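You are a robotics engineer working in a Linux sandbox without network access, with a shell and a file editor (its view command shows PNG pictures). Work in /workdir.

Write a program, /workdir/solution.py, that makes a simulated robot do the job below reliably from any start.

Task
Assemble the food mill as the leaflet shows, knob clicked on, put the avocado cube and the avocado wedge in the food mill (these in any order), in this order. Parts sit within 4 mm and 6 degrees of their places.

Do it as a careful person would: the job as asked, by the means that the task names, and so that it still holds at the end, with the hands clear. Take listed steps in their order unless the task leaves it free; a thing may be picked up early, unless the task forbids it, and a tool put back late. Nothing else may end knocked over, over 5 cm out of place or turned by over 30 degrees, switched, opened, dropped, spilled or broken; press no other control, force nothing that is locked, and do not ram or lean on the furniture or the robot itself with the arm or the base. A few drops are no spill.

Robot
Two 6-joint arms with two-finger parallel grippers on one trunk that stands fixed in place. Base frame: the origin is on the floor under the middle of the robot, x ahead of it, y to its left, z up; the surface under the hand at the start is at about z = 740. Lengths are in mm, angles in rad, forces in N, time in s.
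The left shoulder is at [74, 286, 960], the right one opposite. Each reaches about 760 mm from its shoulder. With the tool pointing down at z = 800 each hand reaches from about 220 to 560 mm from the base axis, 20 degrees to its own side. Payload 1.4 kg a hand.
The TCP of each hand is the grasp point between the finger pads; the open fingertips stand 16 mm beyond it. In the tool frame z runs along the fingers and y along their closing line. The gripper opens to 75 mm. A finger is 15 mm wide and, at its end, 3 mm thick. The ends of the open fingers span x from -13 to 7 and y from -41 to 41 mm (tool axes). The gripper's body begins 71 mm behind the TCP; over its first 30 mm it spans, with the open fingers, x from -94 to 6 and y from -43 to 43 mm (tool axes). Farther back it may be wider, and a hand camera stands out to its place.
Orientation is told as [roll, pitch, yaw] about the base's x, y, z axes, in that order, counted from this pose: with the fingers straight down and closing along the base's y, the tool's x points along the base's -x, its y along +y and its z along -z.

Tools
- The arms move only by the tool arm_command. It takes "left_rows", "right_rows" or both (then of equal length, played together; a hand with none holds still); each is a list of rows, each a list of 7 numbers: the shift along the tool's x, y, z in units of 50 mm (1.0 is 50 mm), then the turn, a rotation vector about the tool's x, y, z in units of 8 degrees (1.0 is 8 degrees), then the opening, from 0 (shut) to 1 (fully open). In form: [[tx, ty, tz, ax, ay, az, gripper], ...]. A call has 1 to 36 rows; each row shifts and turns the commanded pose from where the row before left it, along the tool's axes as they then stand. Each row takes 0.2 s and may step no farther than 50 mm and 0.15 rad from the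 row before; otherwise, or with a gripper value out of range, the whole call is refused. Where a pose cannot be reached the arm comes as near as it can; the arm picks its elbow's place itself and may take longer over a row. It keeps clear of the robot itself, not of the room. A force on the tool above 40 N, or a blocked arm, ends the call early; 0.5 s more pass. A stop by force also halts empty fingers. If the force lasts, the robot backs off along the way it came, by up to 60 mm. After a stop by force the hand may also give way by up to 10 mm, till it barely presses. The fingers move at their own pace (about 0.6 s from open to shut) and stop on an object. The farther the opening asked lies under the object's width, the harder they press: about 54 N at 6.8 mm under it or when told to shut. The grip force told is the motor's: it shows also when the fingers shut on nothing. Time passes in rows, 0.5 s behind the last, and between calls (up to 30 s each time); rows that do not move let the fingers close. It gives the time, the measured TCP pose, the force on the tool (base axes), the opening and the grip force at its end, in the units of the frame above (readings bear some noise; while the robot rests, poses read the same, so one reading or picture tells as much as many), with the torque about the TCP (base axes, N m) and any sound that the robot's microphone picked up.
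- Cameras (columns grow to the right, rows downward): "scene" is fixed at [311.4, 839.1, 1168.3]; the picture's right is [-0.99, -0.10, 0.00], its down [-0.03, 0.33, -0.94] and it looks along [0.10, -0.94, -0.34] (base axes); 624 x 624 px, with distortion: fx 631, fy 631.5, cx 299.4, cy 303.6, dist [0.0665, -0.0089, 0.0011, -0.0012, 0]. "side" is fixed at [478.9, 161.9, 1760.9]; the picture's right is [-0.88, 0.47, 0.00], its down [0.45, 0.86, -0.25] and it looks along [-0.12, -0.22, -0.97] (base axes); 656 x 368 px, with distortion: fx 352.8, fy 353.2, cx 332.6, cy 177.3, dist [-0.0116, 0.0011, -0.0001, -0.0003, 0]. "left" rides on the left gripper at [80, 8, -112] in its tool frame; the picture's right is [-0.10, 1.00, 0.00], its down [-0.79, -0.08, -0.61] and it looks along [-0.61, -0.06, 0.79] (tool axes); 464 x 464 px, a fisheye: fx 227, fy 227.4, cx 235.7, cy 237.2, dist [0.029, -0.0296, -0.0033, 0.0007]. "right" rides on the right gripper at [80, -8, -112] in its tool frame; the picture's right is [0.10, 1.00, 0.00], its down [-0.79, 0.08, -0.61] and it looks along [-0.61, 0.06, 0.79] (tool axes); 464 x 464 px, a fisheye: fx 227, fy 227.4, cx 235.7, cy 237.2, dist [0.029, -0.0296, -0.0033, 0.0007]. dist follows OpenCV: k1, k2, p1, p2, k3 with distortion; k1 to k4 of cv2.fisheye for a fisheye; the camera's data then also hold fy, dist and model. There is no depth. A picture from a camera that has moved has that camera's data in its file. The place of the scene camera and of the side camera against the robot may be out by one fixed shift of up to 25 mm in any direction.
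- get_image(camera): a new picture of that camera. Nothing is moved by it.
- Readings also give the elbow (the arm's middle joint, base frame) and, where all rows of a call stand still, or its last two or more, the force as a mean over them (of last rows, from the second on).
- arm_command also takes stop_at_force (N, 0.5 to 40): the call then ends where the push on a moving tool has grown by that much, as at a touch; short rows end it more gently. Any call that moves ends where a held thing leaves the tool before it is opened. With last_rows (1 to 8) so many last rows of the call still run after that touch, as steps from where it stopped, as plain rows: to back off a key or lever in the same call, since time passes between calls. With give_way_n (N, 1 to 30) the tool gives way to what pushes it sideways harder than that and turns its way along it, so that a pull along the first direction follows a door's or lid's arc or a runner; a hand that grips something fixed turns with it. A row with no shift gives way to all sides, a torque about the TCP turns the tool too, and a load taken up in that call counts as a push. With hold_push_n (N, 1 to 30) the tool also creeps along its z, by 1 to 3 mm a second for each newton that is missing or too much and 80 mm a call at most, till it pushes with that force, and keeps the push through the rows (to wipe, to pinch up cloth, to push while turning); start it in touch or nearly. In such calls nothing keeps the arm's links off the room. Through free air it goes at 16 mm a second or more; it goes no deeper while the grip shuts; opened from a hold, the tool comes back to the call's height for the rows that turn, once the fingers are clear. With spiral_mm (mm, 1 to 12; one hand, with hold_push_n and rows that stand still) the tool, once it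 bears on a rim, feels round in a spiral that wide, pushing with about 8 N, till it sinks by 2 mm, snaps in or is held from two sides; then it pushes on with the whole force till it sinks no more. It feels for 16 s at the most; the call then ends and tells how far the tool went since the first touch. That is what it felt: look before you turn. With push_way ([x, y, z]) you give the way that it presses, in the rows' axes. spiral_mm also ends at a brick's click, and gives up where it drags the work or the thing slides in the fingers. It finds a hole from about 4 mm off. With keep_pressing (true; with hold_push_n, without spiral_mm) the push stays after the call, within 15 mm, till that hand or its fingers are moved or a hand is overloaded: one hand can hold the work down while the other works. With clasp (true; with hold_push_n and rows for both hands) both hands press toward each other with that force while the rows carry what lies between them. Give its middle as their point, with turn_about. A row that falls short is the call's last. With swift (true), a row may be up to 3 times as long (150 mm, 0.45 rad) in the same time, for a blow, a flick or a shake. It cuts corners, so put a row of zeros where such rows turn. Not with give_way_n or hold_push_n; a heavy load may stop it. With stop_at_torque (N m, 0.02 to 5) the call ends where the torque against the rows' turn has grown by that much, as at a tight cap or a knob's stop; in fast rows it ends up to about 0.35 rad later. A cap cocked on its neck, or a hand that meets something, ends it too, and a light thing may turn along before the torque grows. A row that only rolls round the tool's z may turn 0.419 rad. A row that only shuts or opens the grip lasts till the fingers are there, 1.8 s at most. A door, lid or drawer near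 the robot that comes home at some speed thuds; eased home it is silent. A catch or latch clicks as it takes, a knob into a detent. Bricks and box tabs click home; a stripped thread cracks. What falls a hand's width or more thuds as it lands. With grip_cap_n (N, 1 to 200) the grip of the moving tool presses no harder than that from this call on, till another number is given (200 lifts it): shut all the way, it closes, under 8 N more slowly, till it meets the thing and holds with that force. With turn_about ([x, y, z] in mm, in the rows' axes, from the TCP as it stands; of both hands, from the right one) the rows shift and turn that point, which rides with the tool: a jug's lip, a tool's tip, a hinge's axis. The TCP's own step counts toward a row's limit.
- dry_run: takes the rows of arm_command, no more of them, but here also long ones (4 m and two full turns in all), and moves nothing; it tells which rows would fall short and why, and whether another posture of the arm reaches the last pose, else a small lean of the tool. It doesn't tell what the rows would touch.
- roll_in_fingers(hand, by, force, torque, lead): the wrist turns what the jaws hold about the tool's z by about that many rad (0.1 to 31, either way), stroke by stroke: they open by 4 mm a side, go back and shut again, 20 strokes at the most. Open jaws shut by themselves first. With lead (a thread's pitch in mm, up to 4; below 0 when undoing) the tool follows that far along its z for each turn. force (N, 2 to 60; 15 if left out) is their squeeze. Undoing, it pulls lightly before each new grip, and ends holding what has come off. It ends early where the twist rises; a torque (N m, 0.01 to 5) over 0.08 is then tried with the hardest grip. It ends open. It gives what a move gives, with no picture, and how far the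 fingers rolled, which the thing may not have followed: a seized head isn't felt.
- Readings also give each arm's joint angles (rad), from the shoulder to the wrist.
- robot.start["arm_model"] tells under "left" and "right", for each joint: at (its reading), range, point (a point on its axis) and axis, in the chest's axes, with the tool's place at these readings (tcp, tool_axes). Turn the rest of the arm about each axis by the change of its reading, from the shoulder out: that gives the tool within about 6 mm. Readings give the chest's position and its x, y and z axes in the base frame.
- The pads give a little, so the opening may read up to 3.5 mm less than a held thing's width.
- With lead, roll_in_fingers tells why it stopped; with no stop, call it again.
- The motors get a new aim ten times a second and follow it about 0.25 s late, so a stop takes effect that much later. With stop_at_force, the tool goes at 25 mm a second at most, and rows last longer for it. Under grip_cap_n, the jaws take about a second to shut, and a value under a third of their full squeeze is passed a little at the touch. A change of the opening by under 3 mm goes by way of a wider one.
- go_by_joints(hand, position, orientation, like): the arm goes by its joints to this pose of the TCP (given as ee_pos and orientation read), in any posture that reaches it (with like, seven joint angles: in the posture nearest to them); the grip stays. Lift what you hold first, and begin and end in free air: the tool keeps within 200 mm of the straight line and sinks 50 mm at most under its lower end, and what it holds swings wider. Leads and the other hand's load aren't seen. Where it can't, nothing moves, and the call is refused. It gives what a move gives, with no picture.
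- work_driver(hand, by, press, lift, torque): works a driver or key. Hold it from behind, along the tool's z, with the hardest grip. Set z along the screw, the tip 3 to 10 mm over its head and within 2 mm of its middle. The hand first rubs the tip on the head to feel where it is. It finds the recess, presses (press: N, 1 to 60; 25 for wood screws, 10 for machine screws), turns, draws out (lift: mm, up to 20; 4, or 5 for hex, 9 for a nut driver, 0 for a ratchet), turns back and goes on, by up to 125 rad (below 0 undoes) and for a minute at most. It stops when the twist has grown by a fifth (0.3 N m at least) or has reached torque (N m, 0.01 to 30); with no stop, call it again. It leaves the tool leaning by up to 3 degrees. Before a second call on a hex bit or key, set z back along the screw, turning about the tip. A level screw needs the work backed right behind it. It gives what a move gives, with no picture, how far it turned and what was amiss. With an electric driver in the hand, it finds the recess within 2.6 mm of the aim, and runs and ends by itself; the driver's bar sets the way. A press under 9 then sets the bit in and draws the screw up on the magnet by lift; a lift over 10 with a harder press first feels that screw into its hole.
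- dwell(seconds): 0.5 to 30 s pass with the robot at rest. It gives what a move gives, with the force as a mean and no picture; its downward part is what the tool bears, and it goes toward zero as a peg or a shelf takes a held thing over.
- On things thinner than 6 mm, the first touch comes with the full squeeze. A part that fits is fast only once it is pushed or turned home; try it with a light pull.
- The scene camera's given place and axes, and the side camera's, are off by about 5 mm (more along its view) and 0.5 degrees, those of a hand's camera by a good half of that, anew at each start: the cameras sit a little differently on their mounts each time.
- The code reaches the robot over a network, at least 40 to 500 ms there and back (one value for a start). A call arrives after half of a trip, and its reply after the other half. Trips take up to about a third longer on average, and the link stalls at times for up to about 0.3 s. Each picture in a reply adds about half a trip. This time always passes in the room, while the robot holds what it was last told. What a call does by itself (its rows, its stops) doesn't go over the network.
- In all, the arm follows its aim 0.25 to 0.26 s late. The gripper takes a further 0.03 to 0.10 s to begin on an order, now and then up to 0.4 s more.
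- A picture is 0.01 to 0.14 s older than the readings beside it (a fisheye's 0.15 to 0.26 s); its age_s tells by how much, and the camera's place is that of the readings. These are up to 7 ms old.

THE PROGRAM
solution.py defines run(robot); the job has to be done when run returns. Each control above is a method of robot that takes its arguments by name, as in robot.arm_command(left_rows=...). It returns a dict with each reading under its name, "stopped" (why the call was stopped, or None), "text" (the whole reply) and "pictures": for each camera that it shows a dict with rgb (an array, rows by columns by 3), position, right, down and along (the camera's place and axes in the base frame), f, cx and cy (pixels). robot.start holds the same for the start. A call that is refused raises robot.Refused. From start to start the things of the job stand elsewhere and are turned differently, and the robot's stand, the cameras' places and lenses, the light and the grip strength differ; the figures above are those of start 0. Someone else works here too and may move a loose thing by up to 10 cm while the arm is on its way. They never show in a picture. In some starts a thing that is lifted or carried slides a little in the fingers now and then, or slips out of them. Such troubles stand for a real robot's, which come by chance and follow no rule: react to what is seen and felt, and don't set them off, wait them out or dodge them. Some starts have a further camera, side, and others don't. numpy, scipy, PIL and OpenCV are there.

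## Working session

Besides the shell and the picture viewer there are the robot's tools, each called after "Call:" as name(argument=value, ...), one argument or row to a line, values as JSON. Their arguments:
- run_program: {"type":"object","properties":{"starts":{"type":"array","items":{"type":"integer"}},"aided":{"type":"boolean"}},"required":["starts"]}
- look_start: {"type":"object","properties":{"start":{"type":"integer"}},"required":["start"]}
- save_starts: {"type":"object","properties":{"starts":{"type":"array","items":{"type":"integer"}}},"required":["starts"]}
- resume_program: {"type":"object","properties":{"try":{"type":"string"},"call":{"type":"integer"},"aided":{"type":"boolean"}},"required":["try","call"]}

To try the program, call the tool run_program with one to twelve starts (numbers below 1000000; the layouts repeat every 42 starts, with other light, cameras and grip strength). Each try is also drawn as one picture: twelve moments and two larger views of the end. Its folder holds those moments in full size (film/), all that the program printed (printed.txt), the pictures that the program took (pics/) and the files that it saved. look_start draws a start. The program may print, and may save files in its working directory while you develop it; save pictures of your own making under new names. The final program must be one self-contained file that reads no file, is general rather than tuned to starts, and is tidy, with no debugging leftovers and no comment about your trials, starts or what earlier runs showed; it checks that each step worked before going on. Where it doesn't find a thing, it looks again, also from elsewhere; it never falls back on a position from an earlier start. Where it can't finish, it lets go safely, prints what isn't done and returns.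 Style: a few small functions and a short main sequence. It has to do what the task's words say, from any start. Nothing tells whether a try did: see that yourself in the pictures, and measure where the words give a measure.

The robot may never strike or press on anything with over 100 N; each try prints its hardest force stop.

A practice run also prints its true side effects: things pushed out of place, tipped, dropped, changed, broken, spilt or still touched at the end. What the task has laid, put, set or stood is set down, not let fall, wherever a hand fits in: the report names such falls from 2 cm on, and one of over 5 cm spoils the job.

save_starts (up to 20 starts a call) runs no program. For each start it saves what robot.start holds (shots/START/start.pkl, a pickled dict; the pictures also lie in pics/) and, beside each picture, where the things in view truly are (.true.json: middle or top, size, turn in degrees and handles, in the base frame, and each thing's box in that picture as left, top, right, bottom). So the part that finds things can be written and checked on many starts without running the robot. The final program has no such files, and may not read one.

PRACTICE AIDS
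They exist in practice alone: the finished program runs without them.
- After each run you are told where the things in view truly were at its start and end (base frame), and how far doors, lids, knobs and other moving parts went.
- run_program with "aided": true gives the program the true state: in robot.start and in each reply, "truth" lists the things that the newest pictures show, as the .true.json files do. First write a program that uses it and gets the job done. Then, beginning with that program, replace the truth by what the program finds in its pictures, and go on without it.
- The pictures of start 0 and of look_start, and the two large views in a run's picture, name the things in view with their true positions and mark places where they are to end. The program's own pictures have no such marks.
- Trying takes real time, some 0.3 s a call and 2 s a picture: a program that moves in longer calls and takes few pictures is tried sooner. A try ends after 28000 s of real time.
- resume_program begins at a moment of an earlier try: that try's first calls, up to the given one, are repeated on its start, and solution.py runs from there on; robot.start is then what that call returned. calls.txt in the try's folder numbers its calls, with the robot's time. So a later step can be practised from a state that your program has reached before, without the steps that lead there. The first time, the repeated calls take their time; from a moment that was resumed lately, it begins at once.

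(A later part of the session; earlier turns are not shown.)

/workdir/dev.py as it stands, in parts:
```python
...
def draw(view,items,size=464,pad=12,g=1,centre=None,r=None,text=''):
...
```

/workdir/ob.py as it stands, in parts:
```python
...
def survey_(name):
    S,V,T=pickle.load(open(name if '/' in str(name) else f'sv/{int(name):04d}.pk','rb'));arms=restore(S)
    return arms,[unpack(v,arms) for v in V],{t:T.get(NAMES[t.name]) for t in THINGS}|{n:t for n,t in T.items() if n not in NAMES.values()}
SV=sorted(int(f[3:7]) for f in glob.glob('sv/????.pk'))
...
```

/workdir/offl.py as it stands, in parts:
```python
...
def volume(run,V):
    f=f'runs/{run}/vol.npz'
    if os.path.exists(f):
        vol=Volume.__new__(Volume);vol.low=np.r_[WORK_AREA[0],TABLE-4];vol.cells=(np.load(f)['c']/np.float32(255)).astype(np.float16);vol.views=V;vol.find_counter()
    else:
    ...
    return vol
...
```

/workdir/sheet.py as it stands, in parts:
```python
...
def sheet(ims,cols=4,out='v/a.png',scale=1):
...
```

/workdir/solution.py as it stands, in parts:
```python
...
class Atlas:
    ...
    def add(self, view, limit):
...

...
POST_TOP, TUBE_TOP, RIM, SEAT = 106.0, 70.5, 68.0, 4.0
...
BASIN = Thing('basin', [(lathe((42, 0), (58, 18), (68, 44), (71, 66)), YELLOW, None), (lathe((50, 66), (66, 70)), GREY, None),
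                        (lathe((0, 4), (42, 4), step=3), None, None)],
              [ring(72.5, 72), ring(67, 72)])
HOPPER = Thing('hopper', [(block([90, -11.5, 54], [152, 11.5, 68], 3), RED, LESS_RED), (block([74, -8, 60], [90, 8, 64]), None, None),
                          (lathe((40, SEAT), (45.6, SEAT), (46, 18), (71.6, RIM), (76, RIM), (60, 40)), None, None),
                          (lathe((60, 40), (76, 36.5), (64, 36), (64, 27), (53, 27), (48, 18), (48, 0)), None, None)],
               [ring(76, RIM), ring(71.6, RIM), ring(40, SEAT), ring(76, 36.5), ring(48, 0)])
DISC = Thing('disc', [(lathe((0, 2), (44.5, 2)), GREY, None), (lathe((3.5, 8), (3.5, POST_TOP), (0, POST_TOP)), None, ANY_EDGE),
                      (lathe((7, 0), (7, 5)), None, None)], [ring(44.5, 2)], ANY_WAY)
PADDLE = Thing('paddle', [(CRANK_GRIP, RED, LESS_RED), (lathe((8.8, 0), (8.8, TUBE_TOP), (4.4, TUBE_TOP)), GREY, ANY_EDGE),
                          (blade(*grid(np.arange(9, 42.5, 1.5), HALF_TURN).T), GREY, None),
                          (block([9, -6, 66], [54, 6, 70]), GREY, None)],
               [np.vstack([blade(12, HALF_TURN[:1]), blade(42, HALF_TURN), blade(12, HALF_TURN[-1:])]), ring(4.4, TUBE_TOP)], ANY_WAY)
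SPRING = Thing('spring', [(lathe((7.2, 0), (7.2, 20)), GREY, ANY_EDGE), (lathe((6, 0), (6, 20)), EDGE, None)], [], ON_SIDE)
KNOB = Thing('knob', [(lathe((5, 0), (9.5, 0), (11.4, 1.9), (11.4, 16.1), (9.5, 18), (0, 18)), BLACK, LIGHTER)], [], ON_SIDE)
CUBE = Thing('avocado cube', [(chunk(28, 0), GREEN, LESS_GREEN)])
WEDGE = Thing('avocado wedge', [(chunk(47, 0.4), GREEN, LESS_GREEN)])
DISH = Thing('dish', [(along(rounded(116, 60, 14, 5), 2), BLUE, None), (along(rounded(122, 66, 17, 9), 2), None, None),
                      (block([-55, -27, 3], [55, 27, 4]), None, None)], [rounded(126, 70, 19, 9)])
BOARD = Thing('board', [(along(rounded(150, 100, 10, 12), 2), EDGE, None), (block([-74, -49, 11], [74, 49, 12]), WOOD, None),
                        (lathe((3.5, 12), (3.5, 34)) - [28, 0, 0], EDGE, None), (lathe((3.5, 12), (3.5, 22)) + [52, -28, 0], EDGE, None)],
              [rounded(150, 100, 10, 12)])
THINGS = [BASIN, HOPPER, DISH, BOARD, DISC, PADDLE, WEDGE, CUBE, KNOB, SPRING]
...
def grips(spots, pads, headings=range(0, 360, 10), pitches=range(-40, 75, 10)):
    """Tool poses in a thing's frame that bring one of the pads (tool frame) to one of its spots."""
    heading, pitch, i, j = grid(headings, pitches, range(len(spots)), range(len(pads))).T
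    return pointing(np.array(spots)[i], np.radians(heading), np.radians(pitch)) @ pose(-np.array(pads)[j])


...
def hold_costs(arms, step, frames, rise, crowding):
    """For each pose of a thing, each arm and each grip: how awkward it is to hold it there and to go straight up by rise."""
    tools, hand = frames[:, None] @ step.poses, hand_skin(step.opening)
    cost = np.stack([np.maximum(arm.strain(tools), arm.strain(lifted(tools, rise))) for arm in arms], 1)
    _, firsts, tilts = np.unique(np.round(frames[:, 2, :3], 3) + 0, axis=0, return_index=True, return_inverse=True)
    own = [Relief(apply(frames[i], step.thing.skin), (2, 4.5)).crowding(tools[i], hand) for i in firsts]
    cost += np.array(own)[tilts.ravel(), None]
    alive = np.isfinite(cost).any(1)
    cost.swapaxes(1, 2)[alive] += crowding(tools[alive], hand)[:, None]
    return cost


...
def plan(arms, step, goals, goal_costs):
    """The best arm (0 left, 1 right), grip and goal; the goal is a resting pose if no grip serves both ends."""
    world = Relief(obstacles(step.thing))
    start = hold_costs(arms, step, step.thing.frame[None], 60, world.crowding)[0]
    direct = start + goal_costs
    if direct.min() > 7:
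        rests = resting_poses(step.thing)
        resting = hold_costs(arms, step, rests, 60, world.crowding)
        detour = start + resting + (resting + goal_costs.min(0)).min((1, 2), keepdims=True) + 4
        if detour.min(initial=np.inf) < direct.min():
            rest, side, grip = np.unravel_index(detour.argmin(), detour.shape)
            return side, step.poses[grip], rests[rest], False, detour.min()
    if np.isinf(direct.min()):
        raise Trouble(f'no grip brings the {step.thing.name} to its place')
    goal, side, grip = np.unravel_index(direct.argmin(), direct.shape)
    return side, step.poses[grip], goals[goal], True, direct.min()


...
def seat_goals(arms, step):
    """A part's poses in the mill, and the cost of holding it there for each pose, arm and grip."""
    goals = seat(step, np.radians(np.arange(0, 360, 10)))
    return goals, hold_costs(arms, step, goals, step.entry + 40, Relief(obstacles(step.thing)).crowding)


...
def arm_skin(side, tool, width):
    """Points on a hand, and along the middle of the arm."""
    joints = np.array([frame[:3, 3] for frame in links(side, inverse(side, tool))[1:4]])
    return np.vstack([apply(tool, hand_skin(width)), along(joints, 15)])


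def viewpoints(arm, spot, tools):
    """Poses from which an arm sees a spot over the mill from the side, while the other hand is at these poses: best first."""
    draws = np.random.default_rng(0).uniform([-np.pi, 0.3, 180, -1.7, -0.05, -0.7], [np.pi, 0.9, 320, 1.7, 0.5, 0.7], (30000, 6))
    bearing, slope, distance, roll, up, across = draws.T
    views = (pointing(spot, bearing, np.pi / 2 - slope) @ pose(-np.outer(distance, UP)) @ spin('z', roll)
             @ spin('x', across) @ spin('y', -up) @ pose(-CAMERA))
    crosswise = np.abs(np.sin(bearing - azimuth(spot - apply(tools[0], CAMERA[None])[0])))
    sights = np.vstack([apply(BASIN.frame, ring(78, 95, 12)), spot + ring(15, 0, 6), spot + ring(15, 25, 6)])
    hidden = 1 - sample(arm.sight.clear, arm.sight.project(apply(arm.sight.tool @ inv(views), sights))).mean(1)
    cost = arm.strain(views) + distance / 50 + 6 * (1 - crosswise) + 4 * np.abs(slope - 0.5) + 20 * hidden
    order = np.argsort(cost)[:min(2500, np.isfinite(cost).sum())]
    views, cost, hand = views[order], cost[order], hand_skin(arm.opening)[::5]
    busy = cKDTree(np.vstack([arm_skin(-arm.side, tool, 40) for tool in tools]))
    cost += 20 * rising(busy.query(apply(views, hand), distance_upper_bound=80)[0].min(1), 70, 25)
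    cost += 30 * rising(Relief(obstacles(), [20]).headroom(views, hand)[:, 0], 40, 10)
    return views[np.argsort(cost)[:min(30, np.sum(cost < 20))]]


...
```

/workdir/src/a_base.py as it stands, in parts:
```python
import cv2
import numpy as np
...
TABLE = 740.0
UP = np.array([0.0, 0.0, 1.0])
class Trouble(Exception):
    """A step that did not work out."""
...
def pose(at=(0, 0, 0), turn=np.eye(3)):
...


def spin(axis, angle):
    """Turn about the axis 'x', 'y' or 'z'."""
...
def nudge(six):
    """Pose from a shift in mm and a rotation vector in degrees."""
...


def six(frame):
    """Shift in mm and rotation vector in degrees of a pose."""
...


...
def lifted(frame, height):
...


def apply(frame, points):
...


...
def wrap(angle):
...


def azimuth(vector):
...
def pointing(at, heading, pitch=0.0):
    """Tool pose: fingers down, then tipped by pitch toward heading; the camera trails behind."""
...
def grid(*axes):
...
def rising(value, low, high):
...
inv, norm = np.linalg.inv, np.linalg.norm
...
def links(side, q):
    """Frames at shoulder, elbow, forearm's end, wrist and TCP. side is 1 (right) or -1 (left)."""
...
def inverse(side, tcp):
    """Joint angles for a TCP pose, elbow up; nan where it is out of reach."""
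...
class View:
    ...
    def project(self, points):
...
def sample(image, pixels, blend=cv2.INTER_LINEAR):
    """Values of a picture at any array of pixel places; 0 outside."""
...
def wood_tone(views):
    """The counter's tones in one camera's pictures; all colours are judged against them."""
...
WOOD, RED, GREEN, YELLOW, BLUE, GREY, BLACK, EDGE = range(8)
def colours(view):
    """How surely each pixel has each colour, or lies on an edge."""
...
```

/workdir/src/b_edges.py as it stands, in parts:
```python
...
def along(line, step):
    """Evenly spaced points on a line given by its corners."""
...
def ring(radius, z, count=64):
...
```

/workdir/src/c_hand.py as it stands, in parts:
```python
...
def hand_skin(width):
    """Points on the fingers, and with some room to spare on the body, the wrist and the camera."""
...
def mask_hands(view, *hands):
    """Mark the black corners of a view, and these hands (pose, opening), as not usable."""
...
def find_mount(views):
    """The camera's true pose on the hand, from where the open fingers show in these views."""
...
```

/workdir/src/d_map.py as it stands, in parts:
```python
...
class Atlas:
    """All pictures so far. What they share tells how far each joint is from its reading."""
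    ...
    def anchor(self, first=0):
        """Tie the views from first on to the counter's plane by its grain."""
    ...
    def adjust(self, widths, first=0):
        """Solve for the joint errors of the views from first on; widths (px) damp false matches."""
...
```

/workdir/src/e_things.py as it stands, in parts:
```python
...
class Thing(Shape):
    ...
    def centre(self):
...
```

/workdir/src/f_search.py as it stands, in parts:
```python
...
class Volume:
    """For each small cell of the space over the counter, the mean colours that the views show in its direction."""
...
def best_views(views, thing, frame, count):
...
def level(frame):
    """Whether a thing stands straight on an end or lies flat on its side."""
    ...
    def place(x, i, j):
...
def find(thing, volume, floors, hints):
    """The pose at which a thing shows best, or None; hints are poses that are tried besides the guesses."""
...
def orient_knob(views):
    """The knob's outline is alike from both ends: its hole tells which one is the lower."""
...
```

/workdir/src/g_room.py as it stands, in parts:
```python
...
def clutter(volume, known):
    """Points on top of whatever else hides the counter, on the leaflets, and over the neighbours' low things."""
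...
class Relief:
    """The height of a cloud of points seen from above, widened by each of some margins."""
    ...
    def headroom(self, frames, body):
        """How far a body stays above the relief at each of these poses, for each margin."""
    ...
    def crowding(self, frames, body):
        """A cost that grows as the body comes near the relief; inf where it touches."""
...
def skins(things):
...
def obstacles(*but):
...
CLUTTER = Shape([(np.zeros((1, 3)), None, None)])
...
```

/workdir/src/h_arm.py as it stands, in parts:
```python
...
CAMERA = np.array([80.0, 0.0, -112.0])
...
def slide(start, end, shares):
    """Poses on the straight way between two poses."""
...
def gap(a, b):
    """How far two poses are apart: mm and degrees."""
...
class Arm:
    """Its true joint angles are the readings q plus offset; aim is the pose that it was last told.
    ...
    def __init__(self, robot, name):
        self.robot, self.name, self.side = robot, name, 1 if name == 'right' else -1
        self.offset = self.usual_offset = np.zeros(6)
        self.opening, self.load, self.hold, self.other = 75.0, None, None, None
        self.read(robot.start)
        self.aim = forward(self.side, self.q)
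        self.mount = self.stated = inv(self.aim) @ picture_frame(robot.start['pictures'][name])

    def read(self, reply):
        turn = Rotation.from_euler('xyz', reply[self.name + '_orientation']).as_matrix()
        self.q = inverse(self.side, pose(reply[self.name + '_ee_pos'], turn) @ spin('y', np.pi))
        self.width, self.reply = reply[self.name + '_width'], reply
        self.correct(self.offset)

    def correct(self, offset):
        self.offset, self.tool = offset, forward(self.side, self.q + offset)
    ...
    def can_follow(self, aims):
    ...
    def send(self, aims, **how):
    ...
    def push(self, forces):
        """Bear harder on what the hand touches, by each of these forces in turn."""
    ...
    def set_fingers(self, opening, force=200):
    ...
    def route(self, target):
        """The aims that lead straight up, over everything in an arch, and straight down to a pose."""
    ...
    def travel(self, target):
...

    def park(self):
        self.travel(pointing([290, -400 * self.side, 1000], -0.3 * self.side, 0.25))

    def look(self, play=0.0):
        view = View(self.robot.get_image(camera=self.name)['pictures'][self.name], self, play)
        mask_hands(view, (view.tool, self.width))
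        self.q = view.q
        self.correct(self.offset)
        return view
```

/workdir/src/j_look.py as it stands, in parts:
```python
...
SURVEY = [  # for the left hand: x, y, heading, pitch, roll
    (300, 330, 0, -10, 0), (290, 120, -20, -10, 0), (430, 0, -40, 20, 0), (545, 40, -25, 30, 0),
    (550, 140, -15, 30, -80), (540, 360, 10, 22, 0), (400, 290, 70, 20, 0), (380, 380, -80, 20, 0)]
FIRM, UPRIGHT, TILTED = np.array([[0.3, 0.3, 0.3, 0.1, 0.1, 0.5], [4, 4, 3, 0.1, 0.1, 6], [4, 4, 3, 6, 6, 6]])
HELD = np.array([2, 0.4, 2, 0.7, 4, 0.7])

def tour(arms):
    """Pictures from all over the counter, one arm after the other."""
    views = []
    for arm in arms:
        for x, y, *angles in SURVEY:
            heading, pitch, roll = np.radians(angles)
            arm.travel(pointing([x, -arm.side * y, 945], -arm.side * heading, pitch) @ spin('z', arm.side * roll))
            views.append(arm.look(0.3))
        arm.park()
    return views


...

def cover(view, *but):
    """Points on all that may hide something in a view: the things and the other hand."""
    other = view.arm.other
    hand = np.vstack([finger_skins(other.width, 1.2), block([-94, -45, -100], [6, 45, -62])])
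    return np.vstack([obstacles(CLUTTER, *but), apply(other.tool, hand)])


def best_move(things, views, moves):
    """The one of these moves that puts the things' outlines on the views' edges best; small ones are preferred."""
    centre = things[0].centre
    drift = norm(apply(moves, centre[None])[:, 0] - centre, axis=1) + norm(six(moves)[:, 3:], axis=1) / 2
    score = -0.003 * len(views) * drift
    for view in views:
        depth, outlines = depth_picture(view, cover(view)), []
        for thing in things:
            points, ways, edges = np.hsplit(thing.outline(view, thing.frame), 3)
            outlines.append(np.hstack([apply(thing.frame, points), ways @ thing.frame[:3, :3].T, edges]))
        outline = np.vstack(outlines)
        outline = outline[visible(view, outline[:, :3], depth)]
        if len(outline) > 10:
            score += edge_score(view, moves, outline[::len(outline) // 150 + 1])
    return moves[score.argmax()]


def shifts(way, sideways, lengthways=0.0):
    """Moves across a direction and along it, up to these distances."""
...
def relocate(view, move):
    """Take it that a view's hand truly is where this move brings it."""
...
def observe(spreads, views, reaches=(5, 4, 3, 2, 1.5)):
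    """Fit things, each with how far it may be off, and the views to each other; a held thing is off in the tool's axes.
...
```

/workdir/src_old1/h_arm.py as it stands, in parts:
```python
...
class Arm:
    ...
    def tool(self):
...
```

```bash
cd /workdir; sleep 3; python3 - <<'E'
def sub(path, a, b, count=1):
    s=open(path).read(); assert a in s,(path,a); open(path,'w').write(s.replace(a,b,count))
p='/workdir/src/h_arm.py'
sub(p,"self.opening, self.load, self.hold, self.other = 75.0, None, None, None","self.opening, self.load, self.hold, self.other, self.heard = 75.0, None, None, None, ''")
sub(p,'''        self.width, self.reply = reply[self.name + '_width'], reply
        self.correct(self.offset)
''','''        self.width, self.reply = reply[self.name + '_width'], reply
        self.heard += str(reply.get('heard', ''))
        self.correct(self.offset)
''')
sub(p,'''    def park(self):
        self.travel(pointing([290, -400 * self.side, 1000], -0.3 * self.side, 0.25))
''','''    def park(self):
        self.travel(pointing([290, -400 * self.side, 1000], -0.3 * self.side, 0.25))
        if not self.load:
            self.set_fingers(75)

    def restart(self):
        """Park after anything may have happened, and tell the arm its pose anew."""
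        self.read(self.robot.dwell(seconds=1))
        self.load = self.load if self.width > 3 else None
        self.park()
        turn = Rotation.from_matrix((self.aim @ spin('y', np.pi))[:3, :3]).as_euler('xyz')
        self.read(self.robot.go_by_joints(hand=self.name, position=self.aim[:3, 3].tolist(), orientation=turn.tolist(),
                                          like=self.reply[self.name + '_joint angles']))
''')
E
cat > src/i_plan.py <<'E'
# ---------------------------------------------------------------- choosing grips and poses

def grips(spots, pads, headings=range(0, 360, 10), pitches=np.r_[-40:70:5, 70:150:10]):
    """Tool poses in a thing's frame that bring one of the pads (tool frame) to one of its spots."""
    heading, pitch, i, j = grid(headings, pitches, range(len(spots)), range(len(pads))).T
    return pointing(np.array(spots)[i], np.radians(heading), np.radians(pitch)) @ pose(-np.array(pads)[j])


def end_grips(thing, pads):
    """Tool poses that take a round thing by its two ends."""
    return pose(thing.middle) @ spin('x', np.pi / 2) @ grips([(0, 0, 0)], pads, [0, 180], range(0, 360, 10))


def chunk_grips(spots, headings):
    """Groups of grips on a piece of avocado; they cost more the farther they are turned from these headings."""
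    return [(skew / 20, grips(spots, [PAD], np.unique(np.add.outer(headings, [-skew, skew])), range(-40, 65, 10))) for skew in (0, 20, 40)]


class Step:
    """A thing's groups of grips, each with a cost; the opening before, and the widths and force of, a good grip; how far the
    fingers must rise to clear it; what it sits on in the mill and how high; and from what height over its seat on it must be
    within a tolerance of its way in. doubt is the cost of each grip for each arm; it grows as grips are tried."""

    def __init__(self, thing, groups, opening, widths, force, clear, base=None, seat=0, entry=RIM, tolerance=3):
        self.thing, self.opening, self.widths, self.force, self.clear = thing, opening, widths, force, clear
        self.base, self.seat, self.entry, self.tolerance, self.done = base, seat, entry, tolerance, False
        self.poses = np.vstack([poses for _, poses in groups])
        self.doubt = np.tile(np.concatenate([np.full(len(poses), cost, float) for cost, poses in groups]), (2, 1))


CORNER, BRINK, TIP, PAD, DEEP = (2, 0, 14), (0, 0, 16), (0, 0, 12), (-1, 0, 9), (-4, 0, 4)
STEPS = [
    Step(HOPPER, [(0, grips([(102, 0, 61)], [DEEP], [0, 180]))], 37, (17, 26), 200, 22, BASIN, 36, 18, 2),
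    Step(DISC, [(0, grips([(0, 0, 96)], [DEEP])), (0, grips([(0, 0, 72)], [PAD], pitches=range(50, 150, 10)))],
         21, (4, 10), 200, 25, HOPPER, SEAT, 16, 2),
    Step(PADDLE, [(0, grips([(0, 0, 44), (0, 0, 54)], [DEEP])), (4, grips([(48.6, 0, 84)], [DEEP]))],
         32, (14, 22), 200, 55, DISC, 5, POST_TOP - 5, 1.2),
    Step(SPRING, [(0, grips([(0, 0, 16.5)], [TIP])), (1, grips([(0, 0, 15)], [CORNER])), (2, end_grips(SPRING, [TIP, CORNER]))],
         30, (12.4, 22), 20, 18, DISC, 5 + TUBE_TOP, POST_TOP - 5 - TUBE_TOP, 1.5),
    Step(KNOB, [(0, grips([(0, 0, 12)], [PAD, TIP])), (0, grips([(0, 0, 7)], [PAD], pitches=range(100, 270, 10))),
                (0, end_grips(KNOB, [PAD, TIP, BRINK]))], 37, (15, 26), 200, 18, DISC, 94, POST_TOP - 94, 1.4),
    Step(WEDGE, chunk_grips([(0, -6, 16), (0, 6, 16)], [90, 270]) + [(1 + cost, poses) for cost, poses in chunk_grips([(0, 0, 14)], [0, 180])[:2]],
         60, (12, 50), 12, 22),
    Step(CUBE, chunk_grips([(0, 0, 16)], range(0, 360, 90)), 46, (12, 38), 12, 22)]


def hold_costs(arms, step, poses, frames, rise):
    """For each pose of a thing, each arm and each grip: how awkward it is to hold it there and to go straight up by rise."""
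    tools, hand = frames[:, None] @ poses, hand_skin(step.opening)
    _, firsts, tilts = np.unique(np.round(frames[:, 2, :3], 3) + 0, axis=0, return_index=True, return_inverse=True)
    own = np.array([Relief(apply(frames[i], step.thing.skin), (2, 4.5)).crowding(tools[i], hand) for i in firsts])
    own = own[tilts.ravel()] + 4 * tools[..., 2, 1] ** 2 + 0.5 * tools[..., 2, 2] + 0.5
    cost, alive = np.full(own.shape + (len(arms),), np.inf), np.isfinite(own)
    cost[alive] = np.stack([np.maximum(arm.strain(tools[alive]), arm.strain(lifted(tools[alive], rise))) for arm in arms], -1)
    alive = np.isfinite(cost).any(-1)
    cost[alive] += (own[alive] + Relief(obstacles(step.thing)).crowding(tools[alive], hand))[:, None]
    return cost.swapaxes(1, 2)


def seat(step, yaw):
    """A part's pose in the mill: upright, under its way in."""
    return pose(apply(step.base.frame, (step.seat + step.entry) * UP[None])[0] - step.entry * UP) @ spin('z', yaw)


def seat_goals(arms, step, poses):
    """A part's poses in the mill, and the cost of holding it there for each pose, arm and grip."""
    goals = seat(step, np.radians(np.arange(0, 360, 10)))
    costs = hold_costs(arms, step, poses, goals, step.entry + 40)
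    if step.thing is HOPPER:  # its handle must not overhang what is still to be fetched
        waiting = cKDTree(skins(later.thing for later in STEPS[1:])[:, :2])
        costs += 5 * rising(waiting.query(apply(goals, np.array([[135, 0, 0]]))[:, :, :2])[0], 130, 20)[..., None]
    return goals, costs


def avocado_goals(arms, step, poses):
    """The same for a piece of avocado that is as low in the hopper as it and the hand can go. One grip stands for all."""
    draws = np.random.default_rng(0).uniform([-np.pi, 22, -np.pi, -0.4, -0.3], [np.pi, 42, np.pi, 0.9, 0.3], (15000, 5))
    around, out, heading, pitch, lean = draws.T
    spots = DISC.frame[:3, 3] + out[:, None] * spin('z', around)[:, :3, 0]
    tools = pointing(spots, heading, pitch) @ spin('x', lean) @ pose(-np.array(PAD))
    strain = np.stack([np.maximum(arm.strain(lifted(tools, 30)), arm.strain(lifted(tools, 140))) for arm in arms], -1)
    tools, strain, grip = tools[strain.min(1) < 3], strain[strain.min(1) < 3], poses[len(poses) // 20]
    world, hand = Relief(obstacles(step.thing), [1.5, 4.5]), hand_skin(SPARE + max(arm.width if arm.load else 24 for arm in arms))
    height = np.maximum(1 - world.headroom(tools @ inv(grip), step.thing.skin[::3])[:, 0], 2 - world.headroom(tools, hand)[:, 1])
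    costs = strain + np.where(height < 62, (height - 25) / 5, np.inf)[:, None]
    best = np.argsort(costs, 0)[:1].ravel()
    return lifted(tools[best], height[best]) @ inv(grip), np.repeat(costs[best, :, None], len(poses), 2)


def resting_poses(thing):
    """Poses in which a thing can be put down on the way: at the roomiest spot of each stretch of the counter."""
    spots = grid(np.arange(270, 500, 15), np.arange(-260, 260, 13), [TABLE]).reshape(-1, 5, 8, 3).swapaxes(0, 1).reshape(5, -1, 3)
    room = cKDTree(obstacles(thing)[::3, :2]).query(spots[..., :2])[0]
    spots = spots[range(5), room.argmax(1)][room.max(1) > min(thing.size + 8, room.max() - 1)]
    tilt, roll = np.radians(thing.rests).T
    turns = (spin('z', np.radians(np.arange(0, 360, 30)))[:, None] @ spin('y', tilt) @ spin('z', roll)).reshape(-1, 4, 4)
    points = apply(turns, thing.skin[::3])
    return (pose(spots[:, None] - np.c_[points.mean(1)[:, :2], points[..., 2].min(1)]) @ turns).reshape(-1, 4, 4)


def detour(arms, step, poses, start, goal_costs):
    """Cost, arm, grip and resting pose of the best move after which a thing can be gripped anew."""
    firsts, seconds = np.argsort(start.min(0))[:60], np.isfinite(goal_costs).any((0, 1))
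    rests = resting_poses(step.thing)
    costs = start[:, firsts] + hold_costs(arms, step, poses[firsts], rests, 60)
    best = np.argsort(costs.min((1, 2)))[:300]
    rests, costs = rests[best], costs[best]
    onward = hold_costs(arms, step, step.poses[seconds], rests, 60) + (goal_costs.min(0) + step.doubt)[:, seconds]
    costs += onward.min((1, 2), keepdims=True, initial=30) + (5 if step.base else 12)
    rest, side, grip = np.unravel_index(costs.argmin(), costs.shape)
    return costs.min(), side, firsts[grip], rests[rest]


def plan(arms, step, poses, start):
    """For these grips and their cost at the start: the best arm, grip and goal, and whether that goal is in the mill."""
    find_goals = seat_goals if step.base else avocado_goals
    goals, costs = find_goals(arms, step, poses)
    goal, side, grip = np.unravel_index((start + costs).argmin(), costs.shape)
    options = [((start + costs).min(), side, grip, goals[goal])]
    if options[0][0] > 7:
        options.append(detour(arms, step, poses, start, costs if poses is step.poses else find_goals(arms, step, step.poses)[1]))
    cost, side, grip, goal = best = min(options, key=lambda option: option[0])
    if np.isinf(cost):
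        raise Trouble(f'no grip brings the {step.thing.name} to its place')
    plan.cost = cost
    return side, grip, goal, best is options[0]


def choose_grip(arms, step):
    thing = step.thing
    frames = thing.frame @ np.array([np.eye(4)] + [thing.flip] * (thing is SPRING))
    start = hold_costs(arms, step, step.poses, frames, 60) + step.doubt
    side, grip = plan(arms, step, step.poses, start.min(0))[:2]
    thing.frame = frames[start[:, side, grip].argmin()]
    step.doubt[side] += 2 * (gap(step.poses[grip], step.poses)[1] < 25)
    return arms[side], step.poses[grip]


def choose_goal(arms, arm, step):
    return plan(arms, step, inv(arm.hold)[None], np.array([[0 if each is arm else np.inf] for each in arms]))[2:]


def arm_skin(side, tool, width):
    """Points on a hand, and along the middle of the arm."""
    joints = np.array([frame[:3, 3] for frame in links(side, inverse(side, tool))[1:4]])
    return np.vstack([apply(tool, hand_skin(width)), along(joints, 15)])


def viewpoints(arm, spot, tools):
    """Poses from which an arm sees a spot over the mill from the side, while the other hand is at these poses: best first."""
    draws = np.random.default_rng(0).uniform([-np.pi, 0.3, 180, -1.7, -0.05, -0.7], [np.pi, 0.9, 320, 1.7, 0.5, 0.7], (30000, 6))
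    bearing, slope, distance, roll, up, across = draws.T
    views = (pointing(spot, bearing, np.pi / 2 - slope) @ pose(-np.outer(distance, UP)) @ spin('z', roll)
             @ spin('x', across) @ spin('y', -up) @ pose(-CAMERA))
    crosswise = np.abs(np.sin(bearing - azimuth(spot - apply(tools[0], CAMERA[None])[0])))
    sights = np.vstack([apply(BASIN.frame, ring(78, 95, 12)), spot + ring(15, 0, 6), spot + ring(15, 25, 6)])
    hidden = 1 - sample(arm.sight.clear, arm.sight.project(apply(arm.sight.tool @ inv(views), sights))).mean(1)
    cost = arm.strain(views) + distance / 50 + 6 * (1 - crosswise) + 4 * np.abs(slope - 0.5) + 20 * hidden
    order = np.argsort(cost)[:min(2500, np.isfinite(cost).sum())]
    views, cost, hand = views[order], cost[order], hand_skin(arm.opening)[::5]
    busy = cKDTree(np.vstack([arm_skin(-arm.side, tool, 40) for tool in tools]))
    cost += 20 * rising(busy.query(apply(views, hand), distance_upper_bound=80)[0].min(1), 70, 25)
    cost += 30 * rising(Relief(obstacles(), [20]).headroom(views, hand)[:, 0], 40, 10)
    return views[np.argsort(cost)[:min(30, np.sum(cost < 20))]]
E
sed -i 's/^CORNER, BRINK, TIP, PAD, DEEP = .*/&\nSPARE = 12  # by so much the fingers open to let go/' src/i_plan.py
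cat > t21.py <<'E'
# offline planner test
from ob import *
from multiprocessing import Pool
def load(n):
    arms,V,T=survey_(n);fr,CLUTTER.skin=pickle.load(open(f'sv/{n:04d}.loc','rb'))
    for t,f in zip(THINGS,fr): t.frame=f
    for a in arms: a.usual_offset=a.offset;a.sight=[v for v in V if v.arm is a][0]
    return arms,V,T
def desc(tool): return f"h{np.degrees(azimuth(-tool[:3, 0])):.0f}p{np.degrees(np.arctan2(-tool[2, 0], -tool[2, 2])):.0f}"
DOUBT=[s.doubt.copy() for s in STEPS]
def job(n):
    cv2.setNumThreads(1);arms,V,T=load(n);out=f'{n:4d}';t0=time.time()
    for st,d in zip(STEPS,DOUBT):
        out+=' | '+st.thing.name.split()[-1][:3];st.doubt[:]=d
        for k in range(3):
            try:
                arm,grip=choose_grip(arms,st);c=plan.cost
                arm.load,arm.hold,arm.width=st.thing,inv(grip if st.base else squared(grip)),23
                goal,final=choose_goal(arms,arm,st);arm.load=None
            except Trouble as e:
                out+=' FAIL';arms[0].load=arms[1].load=None;st.thing.frame=seat(st,0) if st.base else DISC.frame;break
            out+=f" {arm.name[0].upper()}{desc(goal@inv(arm.hold))} {c:.1f}"+('' if final else '>');st.thing.frame=goal
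            if final:
                if not st.base: out+=f" z{(st.thing.centre-DISC.frame[:3,3])[2]:.0f}"
                if not len(viewpoints(arm.other,goal[:3,3]+st.entry*UP,lifted(goal @ inv(arm.hold), np.linspace(0, st.entry + 40, 4)))): out+=' NOVIEW'
                break
    return out+f' {time.time()-t0:.0f}s'
if __name__=='__main__':
    with Pool(2) as p:
        for l in p.imap(job,[int(a) for a in sys.argv[1:]] or SV): print(l,flush=True)
E
python3 - <<'E'
s=open('/workdir/src/j_look.py').read()
a=s.index('def tour(');b=s.index('def cover(')
s=s[:a]+'''def tour(arms, shift):
    """Pictures from all over the counter, one arm after the other."""
    views = []
    for arm in arms:
        for x, y, *angles in SURVEY:
            heading, pitch, roll = np.radians(angles)
            arm.travel(pointing([x, -arm.side * (y + shift), 945], -arm.side * heading, pitch) @ spin('z', arm.side * roll))
            views.append(arm.look(0.3))
        arm.park()
    return views


def learn_camera(arm, views):
    """Where an arm's camera truly sits, and the counter's colour in it."""
    for view in views:
        mask_hands(view)
    arm.mount, arm.wood, arm.sight = find_mount(views[2:6]), wood_tone(views), views[0]
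    for view in views:
        view.correct(view.error)
        mask_hands(view, (view.tool, view.width))


def survey(arms, atlas, shift):
    """Look the counter over with the free hands. The first time, this also tells how far the joints are from their readings."""
    views, first = tour([arm for arm in arms if not arm.load], shift), len(atlas.views)
    for arm in arms * (first == 0):
        learn_camera(arm, [view for view in views if view.arm is arm])
    for view in views:
        atlas.add(view, 30)
    atlas.adjust([8, 4, 2, 1, 0.7], first)
    atlas.anchor(first)
    atlas.adjust([6, 4, 2, 1, 0.7, 0.5, 0.5], first)
    for arm in arms * (first == 0):
        arm.usual_offset = np.median([view.error for view in views if view.arm is arm], 0)
    return Volume(views)


def mill_parts():
    return [BASIN] + [step.thing for step in STEPS if step.done and step.base]


def locate_mill(volume):
    """Find the basin, or the hopper on it; what is in there has moved along."""
    placed = [BASIN] + [step.thing for step in STEPS if step.done]
    mark, frames = placed[:2][-1], [thing.frame for thing in placed]
    before = mark.frame
    for thing in THINGS:
        thing.frame = None
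    found = find(mark, volume, [36 * (mark is HOPPER)], [before] * (before is not None))
    for thing, frame in zip(placed, frames):
        thing.frame = frame if found is None else found if thing is mark else found @ inv(before) @ frame


def locate(volume, holding):
    """Find the mill and, unless a hand is busy holding, all loose things. What doesn't show is left where it was last seen."""
    before = {thing: thing.frame for thing in THINGS}
    locate_mill(volume)
    for thing in [thing for thing in THINGS if thing.frame is None and not holding]:
        hints = [before[thing]] * (before[thing] is not None)
        hints += [seat(step, azimuth(hint[:3, 0])) for hint in hints for step in STEPS if step.thing is thing and step.base in mill_parts()]
        floors = [0, 4, 12] * 2 + [42] * STEPS[0].done if thing.size < 70 else [0] + [36] * bool(hints)
        thing.frame = find(thing, volume, floors, hints)
    for thing in THINGS:
        thing.frame = before[thing] if thing.frame is None else thing.frame
        if thing.frame is None and thing not in (DISH, BOARD):
            raise Trouble(f'the {thing.name} is not in sight')
    if not holding:
        orient_knob(volume.views)
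        CLUTTER.skin = clutter(volume, skins(THINGS))


'''+s[b:]
s=s.replace('''def best_move(things, views, moves):
    """The one of these moves that puts the things' outlines on the views' edges best; small ones are preferred."""''','''def best_move(things, views, moves, doubt=0.003):
    """The one of these moves that puts the things' outlines on the views' edges best; each mm costs this doubt."""''').replace("-0.003 * len(views) * drift","-doubt * len(views) * drift")
open('/workdir/src/j_look.py','w').write(s)
E
cat > src/k_steps.py <<'E'
# ---------------------------------------------------------------- handling

def squared(grip):
    """A skew grip as it is once the closing fingers have turned the piece."""
    skew = wrap(4 * azimuth(grip[:3, 1])) / 4
    return spin('z', -skew) @ grip


def pick(arm, step, grip):
    thing, views = step.thing, []
    arm.opening = step.opening
    arm.travel(lifted(thing.frame @ grip, step.clear + 45))
    for reach, heights in (((15, 0), [step.clear + 20, step.clear]), ((1.5, 18), [8, 0]), ((0, 3), [])):
        views.append(arm.look())
        thing.frame = best_move([thing], views[-1:], shifts(thing.centre - views[0].eye, *reach)) @ thing.frame
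        if observe({thing: LEVEL if level(thing.frame) else TILTED}, views)[thing] < 0.35:
            raise Trouble(f'the {thing.name} is not where it was')
        views[-1].play = 0.6
        for height in heights:
            arm.shift(lifted(thing.frame @ grip, height))
    arm.set_fingers(0, step.force)
    if not step.widths[0] < arm.width < step.widths[1]:
        let_go(arm, step, step.opening)
        raise Trouble(f'the fingers missed the {thing.name}')
    hold = nudge(six(inv(arm.tool) @ thing.frame @ grip) * [1, 0, 1, 0, 1, 0]) @ inv(grip if step.base else squared(grip))
    if thing is KNOB:
        before = KNOB.frame
        orient_knob(views)
        hold = hold @ inv(before) @ KNOB.frame
    arm.load, arm.hold = thing, hold
    for _ in range(3):
        arm.shift(lifted(arm.tool, 10))


def let_go(arm, step, opening):
    arm.load = None
    arm.set_fingers(opening)
    top = lifted(arm.tool, step.clear + 15)
    arm.shift(lifted(arm.tool, 12))
    arm.shift(top)


def bring_to(arm, goal, height):
    """Move the held thing to a height over its goal; gives how far above that it stays."""
    return arm.shift(lifted(goal, height) @ inv(arm.hold))


def set_down(arm, step, goal):
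    arm.travel(lifted(goal, 40) @ inv(arm.hold))
    for height in (25, 12, 5, 1, -3, -6, -9):
        if bring_to(arm, goal, height) > 2.5 and height < 5:
            break
    let_go(arm, step, arm.width + SPARE)
    step.thing.frame = goal


def post_watcher(arm, spot, tools):
    """Bring the other hand's camera to where it sees this one's work from the side, if there is such a place."""
    for view in viewpoints(arm.other, spot, tools):
        aims = arm.other.route(view)
        if arm.other.can_follow(aims):
            return arm.other.send(aims)


def slides(arm):
    """The moves by which a held thing may have slid between the pads."""
    step = min(100 / arm.load.size, 5)
    x, z, turn = grid(np.arange(-9, 9.1, 1.5), np.arange(-9, 9.1, 1.5), step * np.arange(-8, 9)).T
    pivot = arm.tool @ pose(PAD)
    return pivot @ pose(np.c_[x, 0 * x, z]) @ spin('y', np.radians(turn)) @ inv(pivot)


def register(arm, views, first):
    thing, mill = arm.load, mill_parts()
    if first:
        for view in views:
            relocate(view, inv(best_move(mill, [view], shifts(UP, 12))))
        thing.frame = best_move([thing], views, slides(arm), 0.01) @ thing.frame
    spread = HELD * (1 if first else 0.4) * [1, 1, 1, 1, min(1, (thing.size / 60) ** 1.5), 1]
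    if observe({thing: spread, **{part: FIRM * first for part in mill}}, views)[mill[:2][-1]] < 0.25:
        raise Trouble('the mill is not where it was')


def watch(arm, first=False):
    """Bring what is known of the held thing and of both hands' places at the mill up to date."""
    register(arm, [arm.look(3 if first else 1), arm.other.look(3 if first else 0.3)], first)


def align(arm, step, goal):
    """Come down until the held thing is just over its way in."""
    for attempt in range(4):
        for heights in ([25, 14], [8, 4]):
            for height in heights:
                bring_to(arm, goal, step.entry + height)
            watch(arm)
        if norm((step.thing.frame - goal)[:2, 3]) < step.tolerance * (1 + attempt / 3):
            return
        bring_to(arm, goal, step.entry + 40)
    raise Trouble(f'the {step.thing.name} does not come over its place')


def lower(arm, step, goal):
    """Come down until the held thing is at its goal or bears on something; gives its height over the goal."""
    for height in np.linspace(step.entry + 4, -2, int(step.entry / 12) + 4)[1:]:
        if bring_to(arm, goal, height) > 5:
            break
    watch(arm)
    return (step.thing.frame - goal)[2, 3]


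def click(arm):
    """Press on the knob, harder and harder, until it snaps."""
    start = arm.aim
    for _ in range(4):
        if 'snap' not in arm.heard:
            arm.push(np.outer([0.5, 1, 1, 1], -4 * UP))
    arm.send(slide(arm.aim, start, np.linspace(0.2, 1, 5)))


def seat_part(arm, step, goal):
    arm.heard = ''
    for _ in range(3):
        align(arm, step, goal)
        height = lower(arm, step, goal)
        if step.thing is KNOB and height < 8:
            click(arm)
        if 'snap' in arm.heard if step.thing is KNOB else height < (3.5 if step.base else 20):
            return
        bring_to(arm, goal, step.entry + 40)
    if step.thing is KNOB:  # its hole may be at the other end
        arm.hold = arm.hold @ KNOB.flip
    raise Trouble(f'the {step.thing.name} does not go home')


def sits(step, goal, views):
    """Whether a part shows in its seat."""
    share = observe({step.thing: TILTED / 2, **{part: 0 * FIRM for part in mill_parts()}}, views)[step.thing]
    return share > 0.15 and np.abs(step.thing.frame - goal)[:3, 3].max() < 4 and norm(step.thing.frame[2, :2]) < 0.1


def shows_in_hopper(thing, views):
    """Whether there is avocado where a piece was let go, or just below."""
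    places = thing.centre + grid(*[np.arange(-15, 16, 3)] * 2, np.arange(-25, 6, 3))
    green = [sample(colours(view)[..., GREEN] * view.clear, view.project(places)).mean() for view in views]
    shows_in_hopper.green = green
    return max(green) > 0.1


def insert(arm, step, goal):
    tools = lifted(goal @ inv(arm.hold), np.linspace(0, step.entry + 40, 4))
    arm.travel(tools[-1])
    post_watcher(arm, goal[:3, 3] + step.entry * UP, tools)
    watch(arm, True)
    goal = seat(step, azimuth(goal[:3, 0])) if step.base else goal
    seat_part(arm, step, goal)
    step.done = step.thing is KNOB
    let_go(arm, step, arm.width + SPARE)
    views = [arm.look(2), arm.other.look(0.3)]
    step.done = step.done or (sits(step, goal, views) if step.base else shows_in_hopper(step.thing, views))
    if not step.done:
        raise Trouble(f'the {step.thing.name} is not in its place')
    arm.other.park()


def in_hopper(thing):
    *across, height = apply(inv(HOPPER.frame), thing.centre[None])[0]
    return norm(across) < 60 and 0 < height < RIM


def do(arms, step):
    """Bring a thing to its place, putting it down and gripping it anew on the way if need be."""
    step.done = step.done or not step.base and not any(arm.load for arm in arms) and in_hopper(step.thing)
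    for _ in range(4):
        if step.done:
            return
        arm = next((arm for arm in arms if arm.load), None)
        if not arm:
            arm, grip = choose_grip(arms, step)
            pick(arm, step, grip)
        goal, final = choose_goal(arms, arm, step)
        (insert if final else set_down)(arm, step, goal)
        arm.park()
    if not step.done:
        raise Trouble(f'the {step.thing.name} does not come into a good grip')


def clear_away(arms):
    for arm in sorted(arms, key=lambda arm: arm.side * arm.tool[1, 3]):
        arm.restart()


def give_up(arms):
    """Put down what is still held, and take the hands away."""
    step = next(step for step in STEPS if not step.done)
    clear_away(arms)
    for arm in [arm for arm in arms if arm.load]:
        rests = resting_poses(arm.load)
        set_down(arm, step, rests[hold_costs([arm], step, inv(arm.hold)[None], rests, 60).argmin()])
        arm.park()


def run(robot):
    arms, atlas = [Arm(robot, 'left'), Arm(robot, 'right')], Atlas()
    arms[0].other, arms[1].other = arms[1], arms[0]
    for shift in [0, 30, -20] * 3:
        try:
            clear_away(arms)
            locate(survey(arms, atlas, shift), any(arm.load for arm in arms))
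            for step in STEPS:
                do(arms, step)
            return print('The mill is assembled and both pieces of avocado are in it.')
        except (Trouble, robot.Refused) as trouble:
            print(f'Trouble: {trouble}.')
    print('Not done:', ', '.join(step.thing.name for step in STEPS if not step.done))
    with contextlib.suppress(Trouble, robot.Refused):
        give_up(arms)
E
sed -i 's/^import cv2/import contextlib\n\nimport cv2/' src/a_base.py; sed -i 's/FIRM, UPRIGHT, TILTED/FIRM, LEVEL, TILTED/' src/j_look.py; sleep 240; cat t20.out
```

```text
   3 bas0.89/1 hop0.77/2 dis0.66/2 boa0.51/3 dis0.82/1 pad0.84/1 wed0.85/1 cub0.93/1 kno0.93/1 spr0.58/1 hole 0.0 -0.3 58s
   6 bas0.82/2 hop0.68/2 dis0.73/1 boa0.55/4 dis0.84/1 pad0.81/1 wed0.88/2 cub0.89/2 kno0.92/3 spr0.44/2 hole 0.0 -0.1 56s
  18 bas0.77/2 hop0.80/2 dis0.77/0 boa0.61/4 dis0.77/1 pad0.82/2 wed0.86/2 cub0.87/1 kno0.60/3t45(0) spr0.62/1 hole 0.0 -0.4 49s
  47 bas0.88/1 hop0.76/1 dis0.76/0 boa0.64/5 dis0.83/1 pad0.82/1 wed0.91/2 cub0.87/2 kno0.79/1t90(85) spr0.67/2 hole -0.0 -0.0 36s
  50 bas0.83/2 hop0.82/1 dis0.80/1 boa0.70/6 dis0.86/1 pad0.75/1t55(57) wed0.91/2 cub0.90/2 kno0.90/1t134(143) spr0.55/1 hole 0.0 0.2 39s
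  51 bas0.87/1 hop0.84/2 dis0.85/1 boa0.73/6 dis0.81/1 pad0.65/1t62(65) wed0.92/2 cub0.89/1 kno0.94/2 spr0.52/1 hole 0.0 -0.3 42s
  58 bas0.85/1 hop0.84/2 dis0.72/1 boa0.76/7 dis0.86/2 pad0.74/1t56(57) wed0.90/2 cub0.67/1 kno0.93/1 spr0.61/1 hole 0.0 -0.3 43s
  59 bas0.87/1 hop0.82/1 dis0.82/1 boa0.66/5 dis0.82/2 pad0.61/2t68(71) wed0.92/2 cub0.87/1 kno0.94/1 spr0.71/1 hole 0.0 -0.1 52s
  65 bas0.84/1 hop0.80/2 dis0.76/2 boa0.66/6 dis0.81/1 pad0.63/1t54(57) wed0.90/3 cub0.84/2 kno0.93/2t180(0) spr0.69/2t90(90) hole 0.0 0.0 66s
  67 bas0.83/1 hop0.75/1 dis0.68/0 boa0.66/6 dis0.86/0 pad0.70/2t47(50) wed0.83/2 cub0.91/2 kno0.94/1 spr0.55/1 hole 0.0 -0.1 61s
  69 bas0.78/2 hop0.74/1 dis0.71/2 boa0.57/5 dis0.79/1 pad0.65/1t55(57) wed0.90/2 cub0.89/1 kno0.83/1t180(180) spr0.62/2 hole 0.0 2.9 68s
```

```bash
cd /workdir; export OMP_NUM_THREADS=1 OPENBLAS_NUM_THREADS=1; sleep 60; tail -8 t20.out; cat > q14.py <<'E'
from t21 import *
ims=[]
for n in sys.argv[1:]:
    arms,V,T=load(int(n));F=KNOB.frame;print(n,KNOB.centre,BOARD.centre)
    for v in best_views(V,KNOB,F,6):
        c=[np.log(sample(v.rgb, v.project(apply(f, ring(7.5, 0, 12)))).mean() + 6)-np.log(sample(v.rgb, v.project(apply(f, ring(2, 0, 12)))).mean() + 6) for f in [max(F,F@KNOB.flip,key=lambda f:-(v.eye-f[:3,3])@f[:3,2])]]
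        ims.append(draw(v,[(KNOB,F)],size=200,pad=8,g=0.6,text=f'{n} {c[0]:.2f}'))
sheet(ims,6)
E
python3 q14.py 18 65 47 50 69
```

```text
  58 bas0.85/1 hop0.84/2 dis0.72/1 boa0.76/7 dis0.86/2 pad0.74/1t56(57) wed0.90/2 cub0.67/1 kno0.93/1 spr0.61/1 hole 0.0 -0.3 43s
  59 bas0.87/1 hop0.82/1 dis0.82/1 boa0.66/5 dis0.82/2 pad0.61/2t68(71) wed0.92/2 cub0.87/1 kno0.94/1 spr0.71/1 hole 0.0 -0.1 52s
  65 bas0.84/1 hop0.80/2 dis0.76/2 boa0.66/6 dis0.81/1 pad0.63/1t54(57) wed0.90/3 cub0.84/2 kno0.93/2t180(0) spr0.69/2t90(90) hole 0.0 0.0 66s
  67 bas0.83/1 hop0.75/1 dis0.68/0 boa0.66/6 dis0.86/0 pad0.70/2t47(50) wed0.83/2 cub0.91/2 kno0.94/1 spr0.55/1 hole 0.0 -0.1 61s
  69 bas0.78/2 hop0.74/1 dis0.71/2 boa0.57/5 dis0.79/1 pad0.65/1t55(57) wed0.90/2 cub0.89/1 kno0.83/1t180(180) spr0.62/2 hole 0.0 2.9 68s
  73 bas0.86/1 hop0.79/1 dis0.66/3 boa0.72/7 dis0.82/1 pad0.73/1t55(57) wed0.76/1 cub0.91/2 kno0.93/1 spr0.61/1 hole 0.0 -0.4 61s
  77 bas0.91/1 hop0.83/1 dis0.85/1 boa0.59/5 dis0.83/1 pad0.81/0 wed0.90/1 cub0.83/1 kno0.93/1 spr0.69/1 hole 0.0 -0.1 52s
  86 bas0.87/1 hop0.79/1 dis0.76/1 boa0.65/6 dis0.81/1 pad0.84/0 wed0.83/1 cub0.83/2 kno0.90/1 spr0.59/0 hole 0.0 -0.2 62s
18 [ 402.25 -202.46  746.42] [406.26 -79.6  760.68]
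65 [ 654.2  -149.07  748.09] [ 492.58 -292.29  762.78]
47 [ 276.18 -195.65  751.21] [405.56 -88.61 761.94]
50 [ 311.91 -244.08  752.77] [ 388.29 -240.13  762.2 ]
69 [ 400.32 -271.71  750.06] [ 491.31 -224.36  762.41]
```

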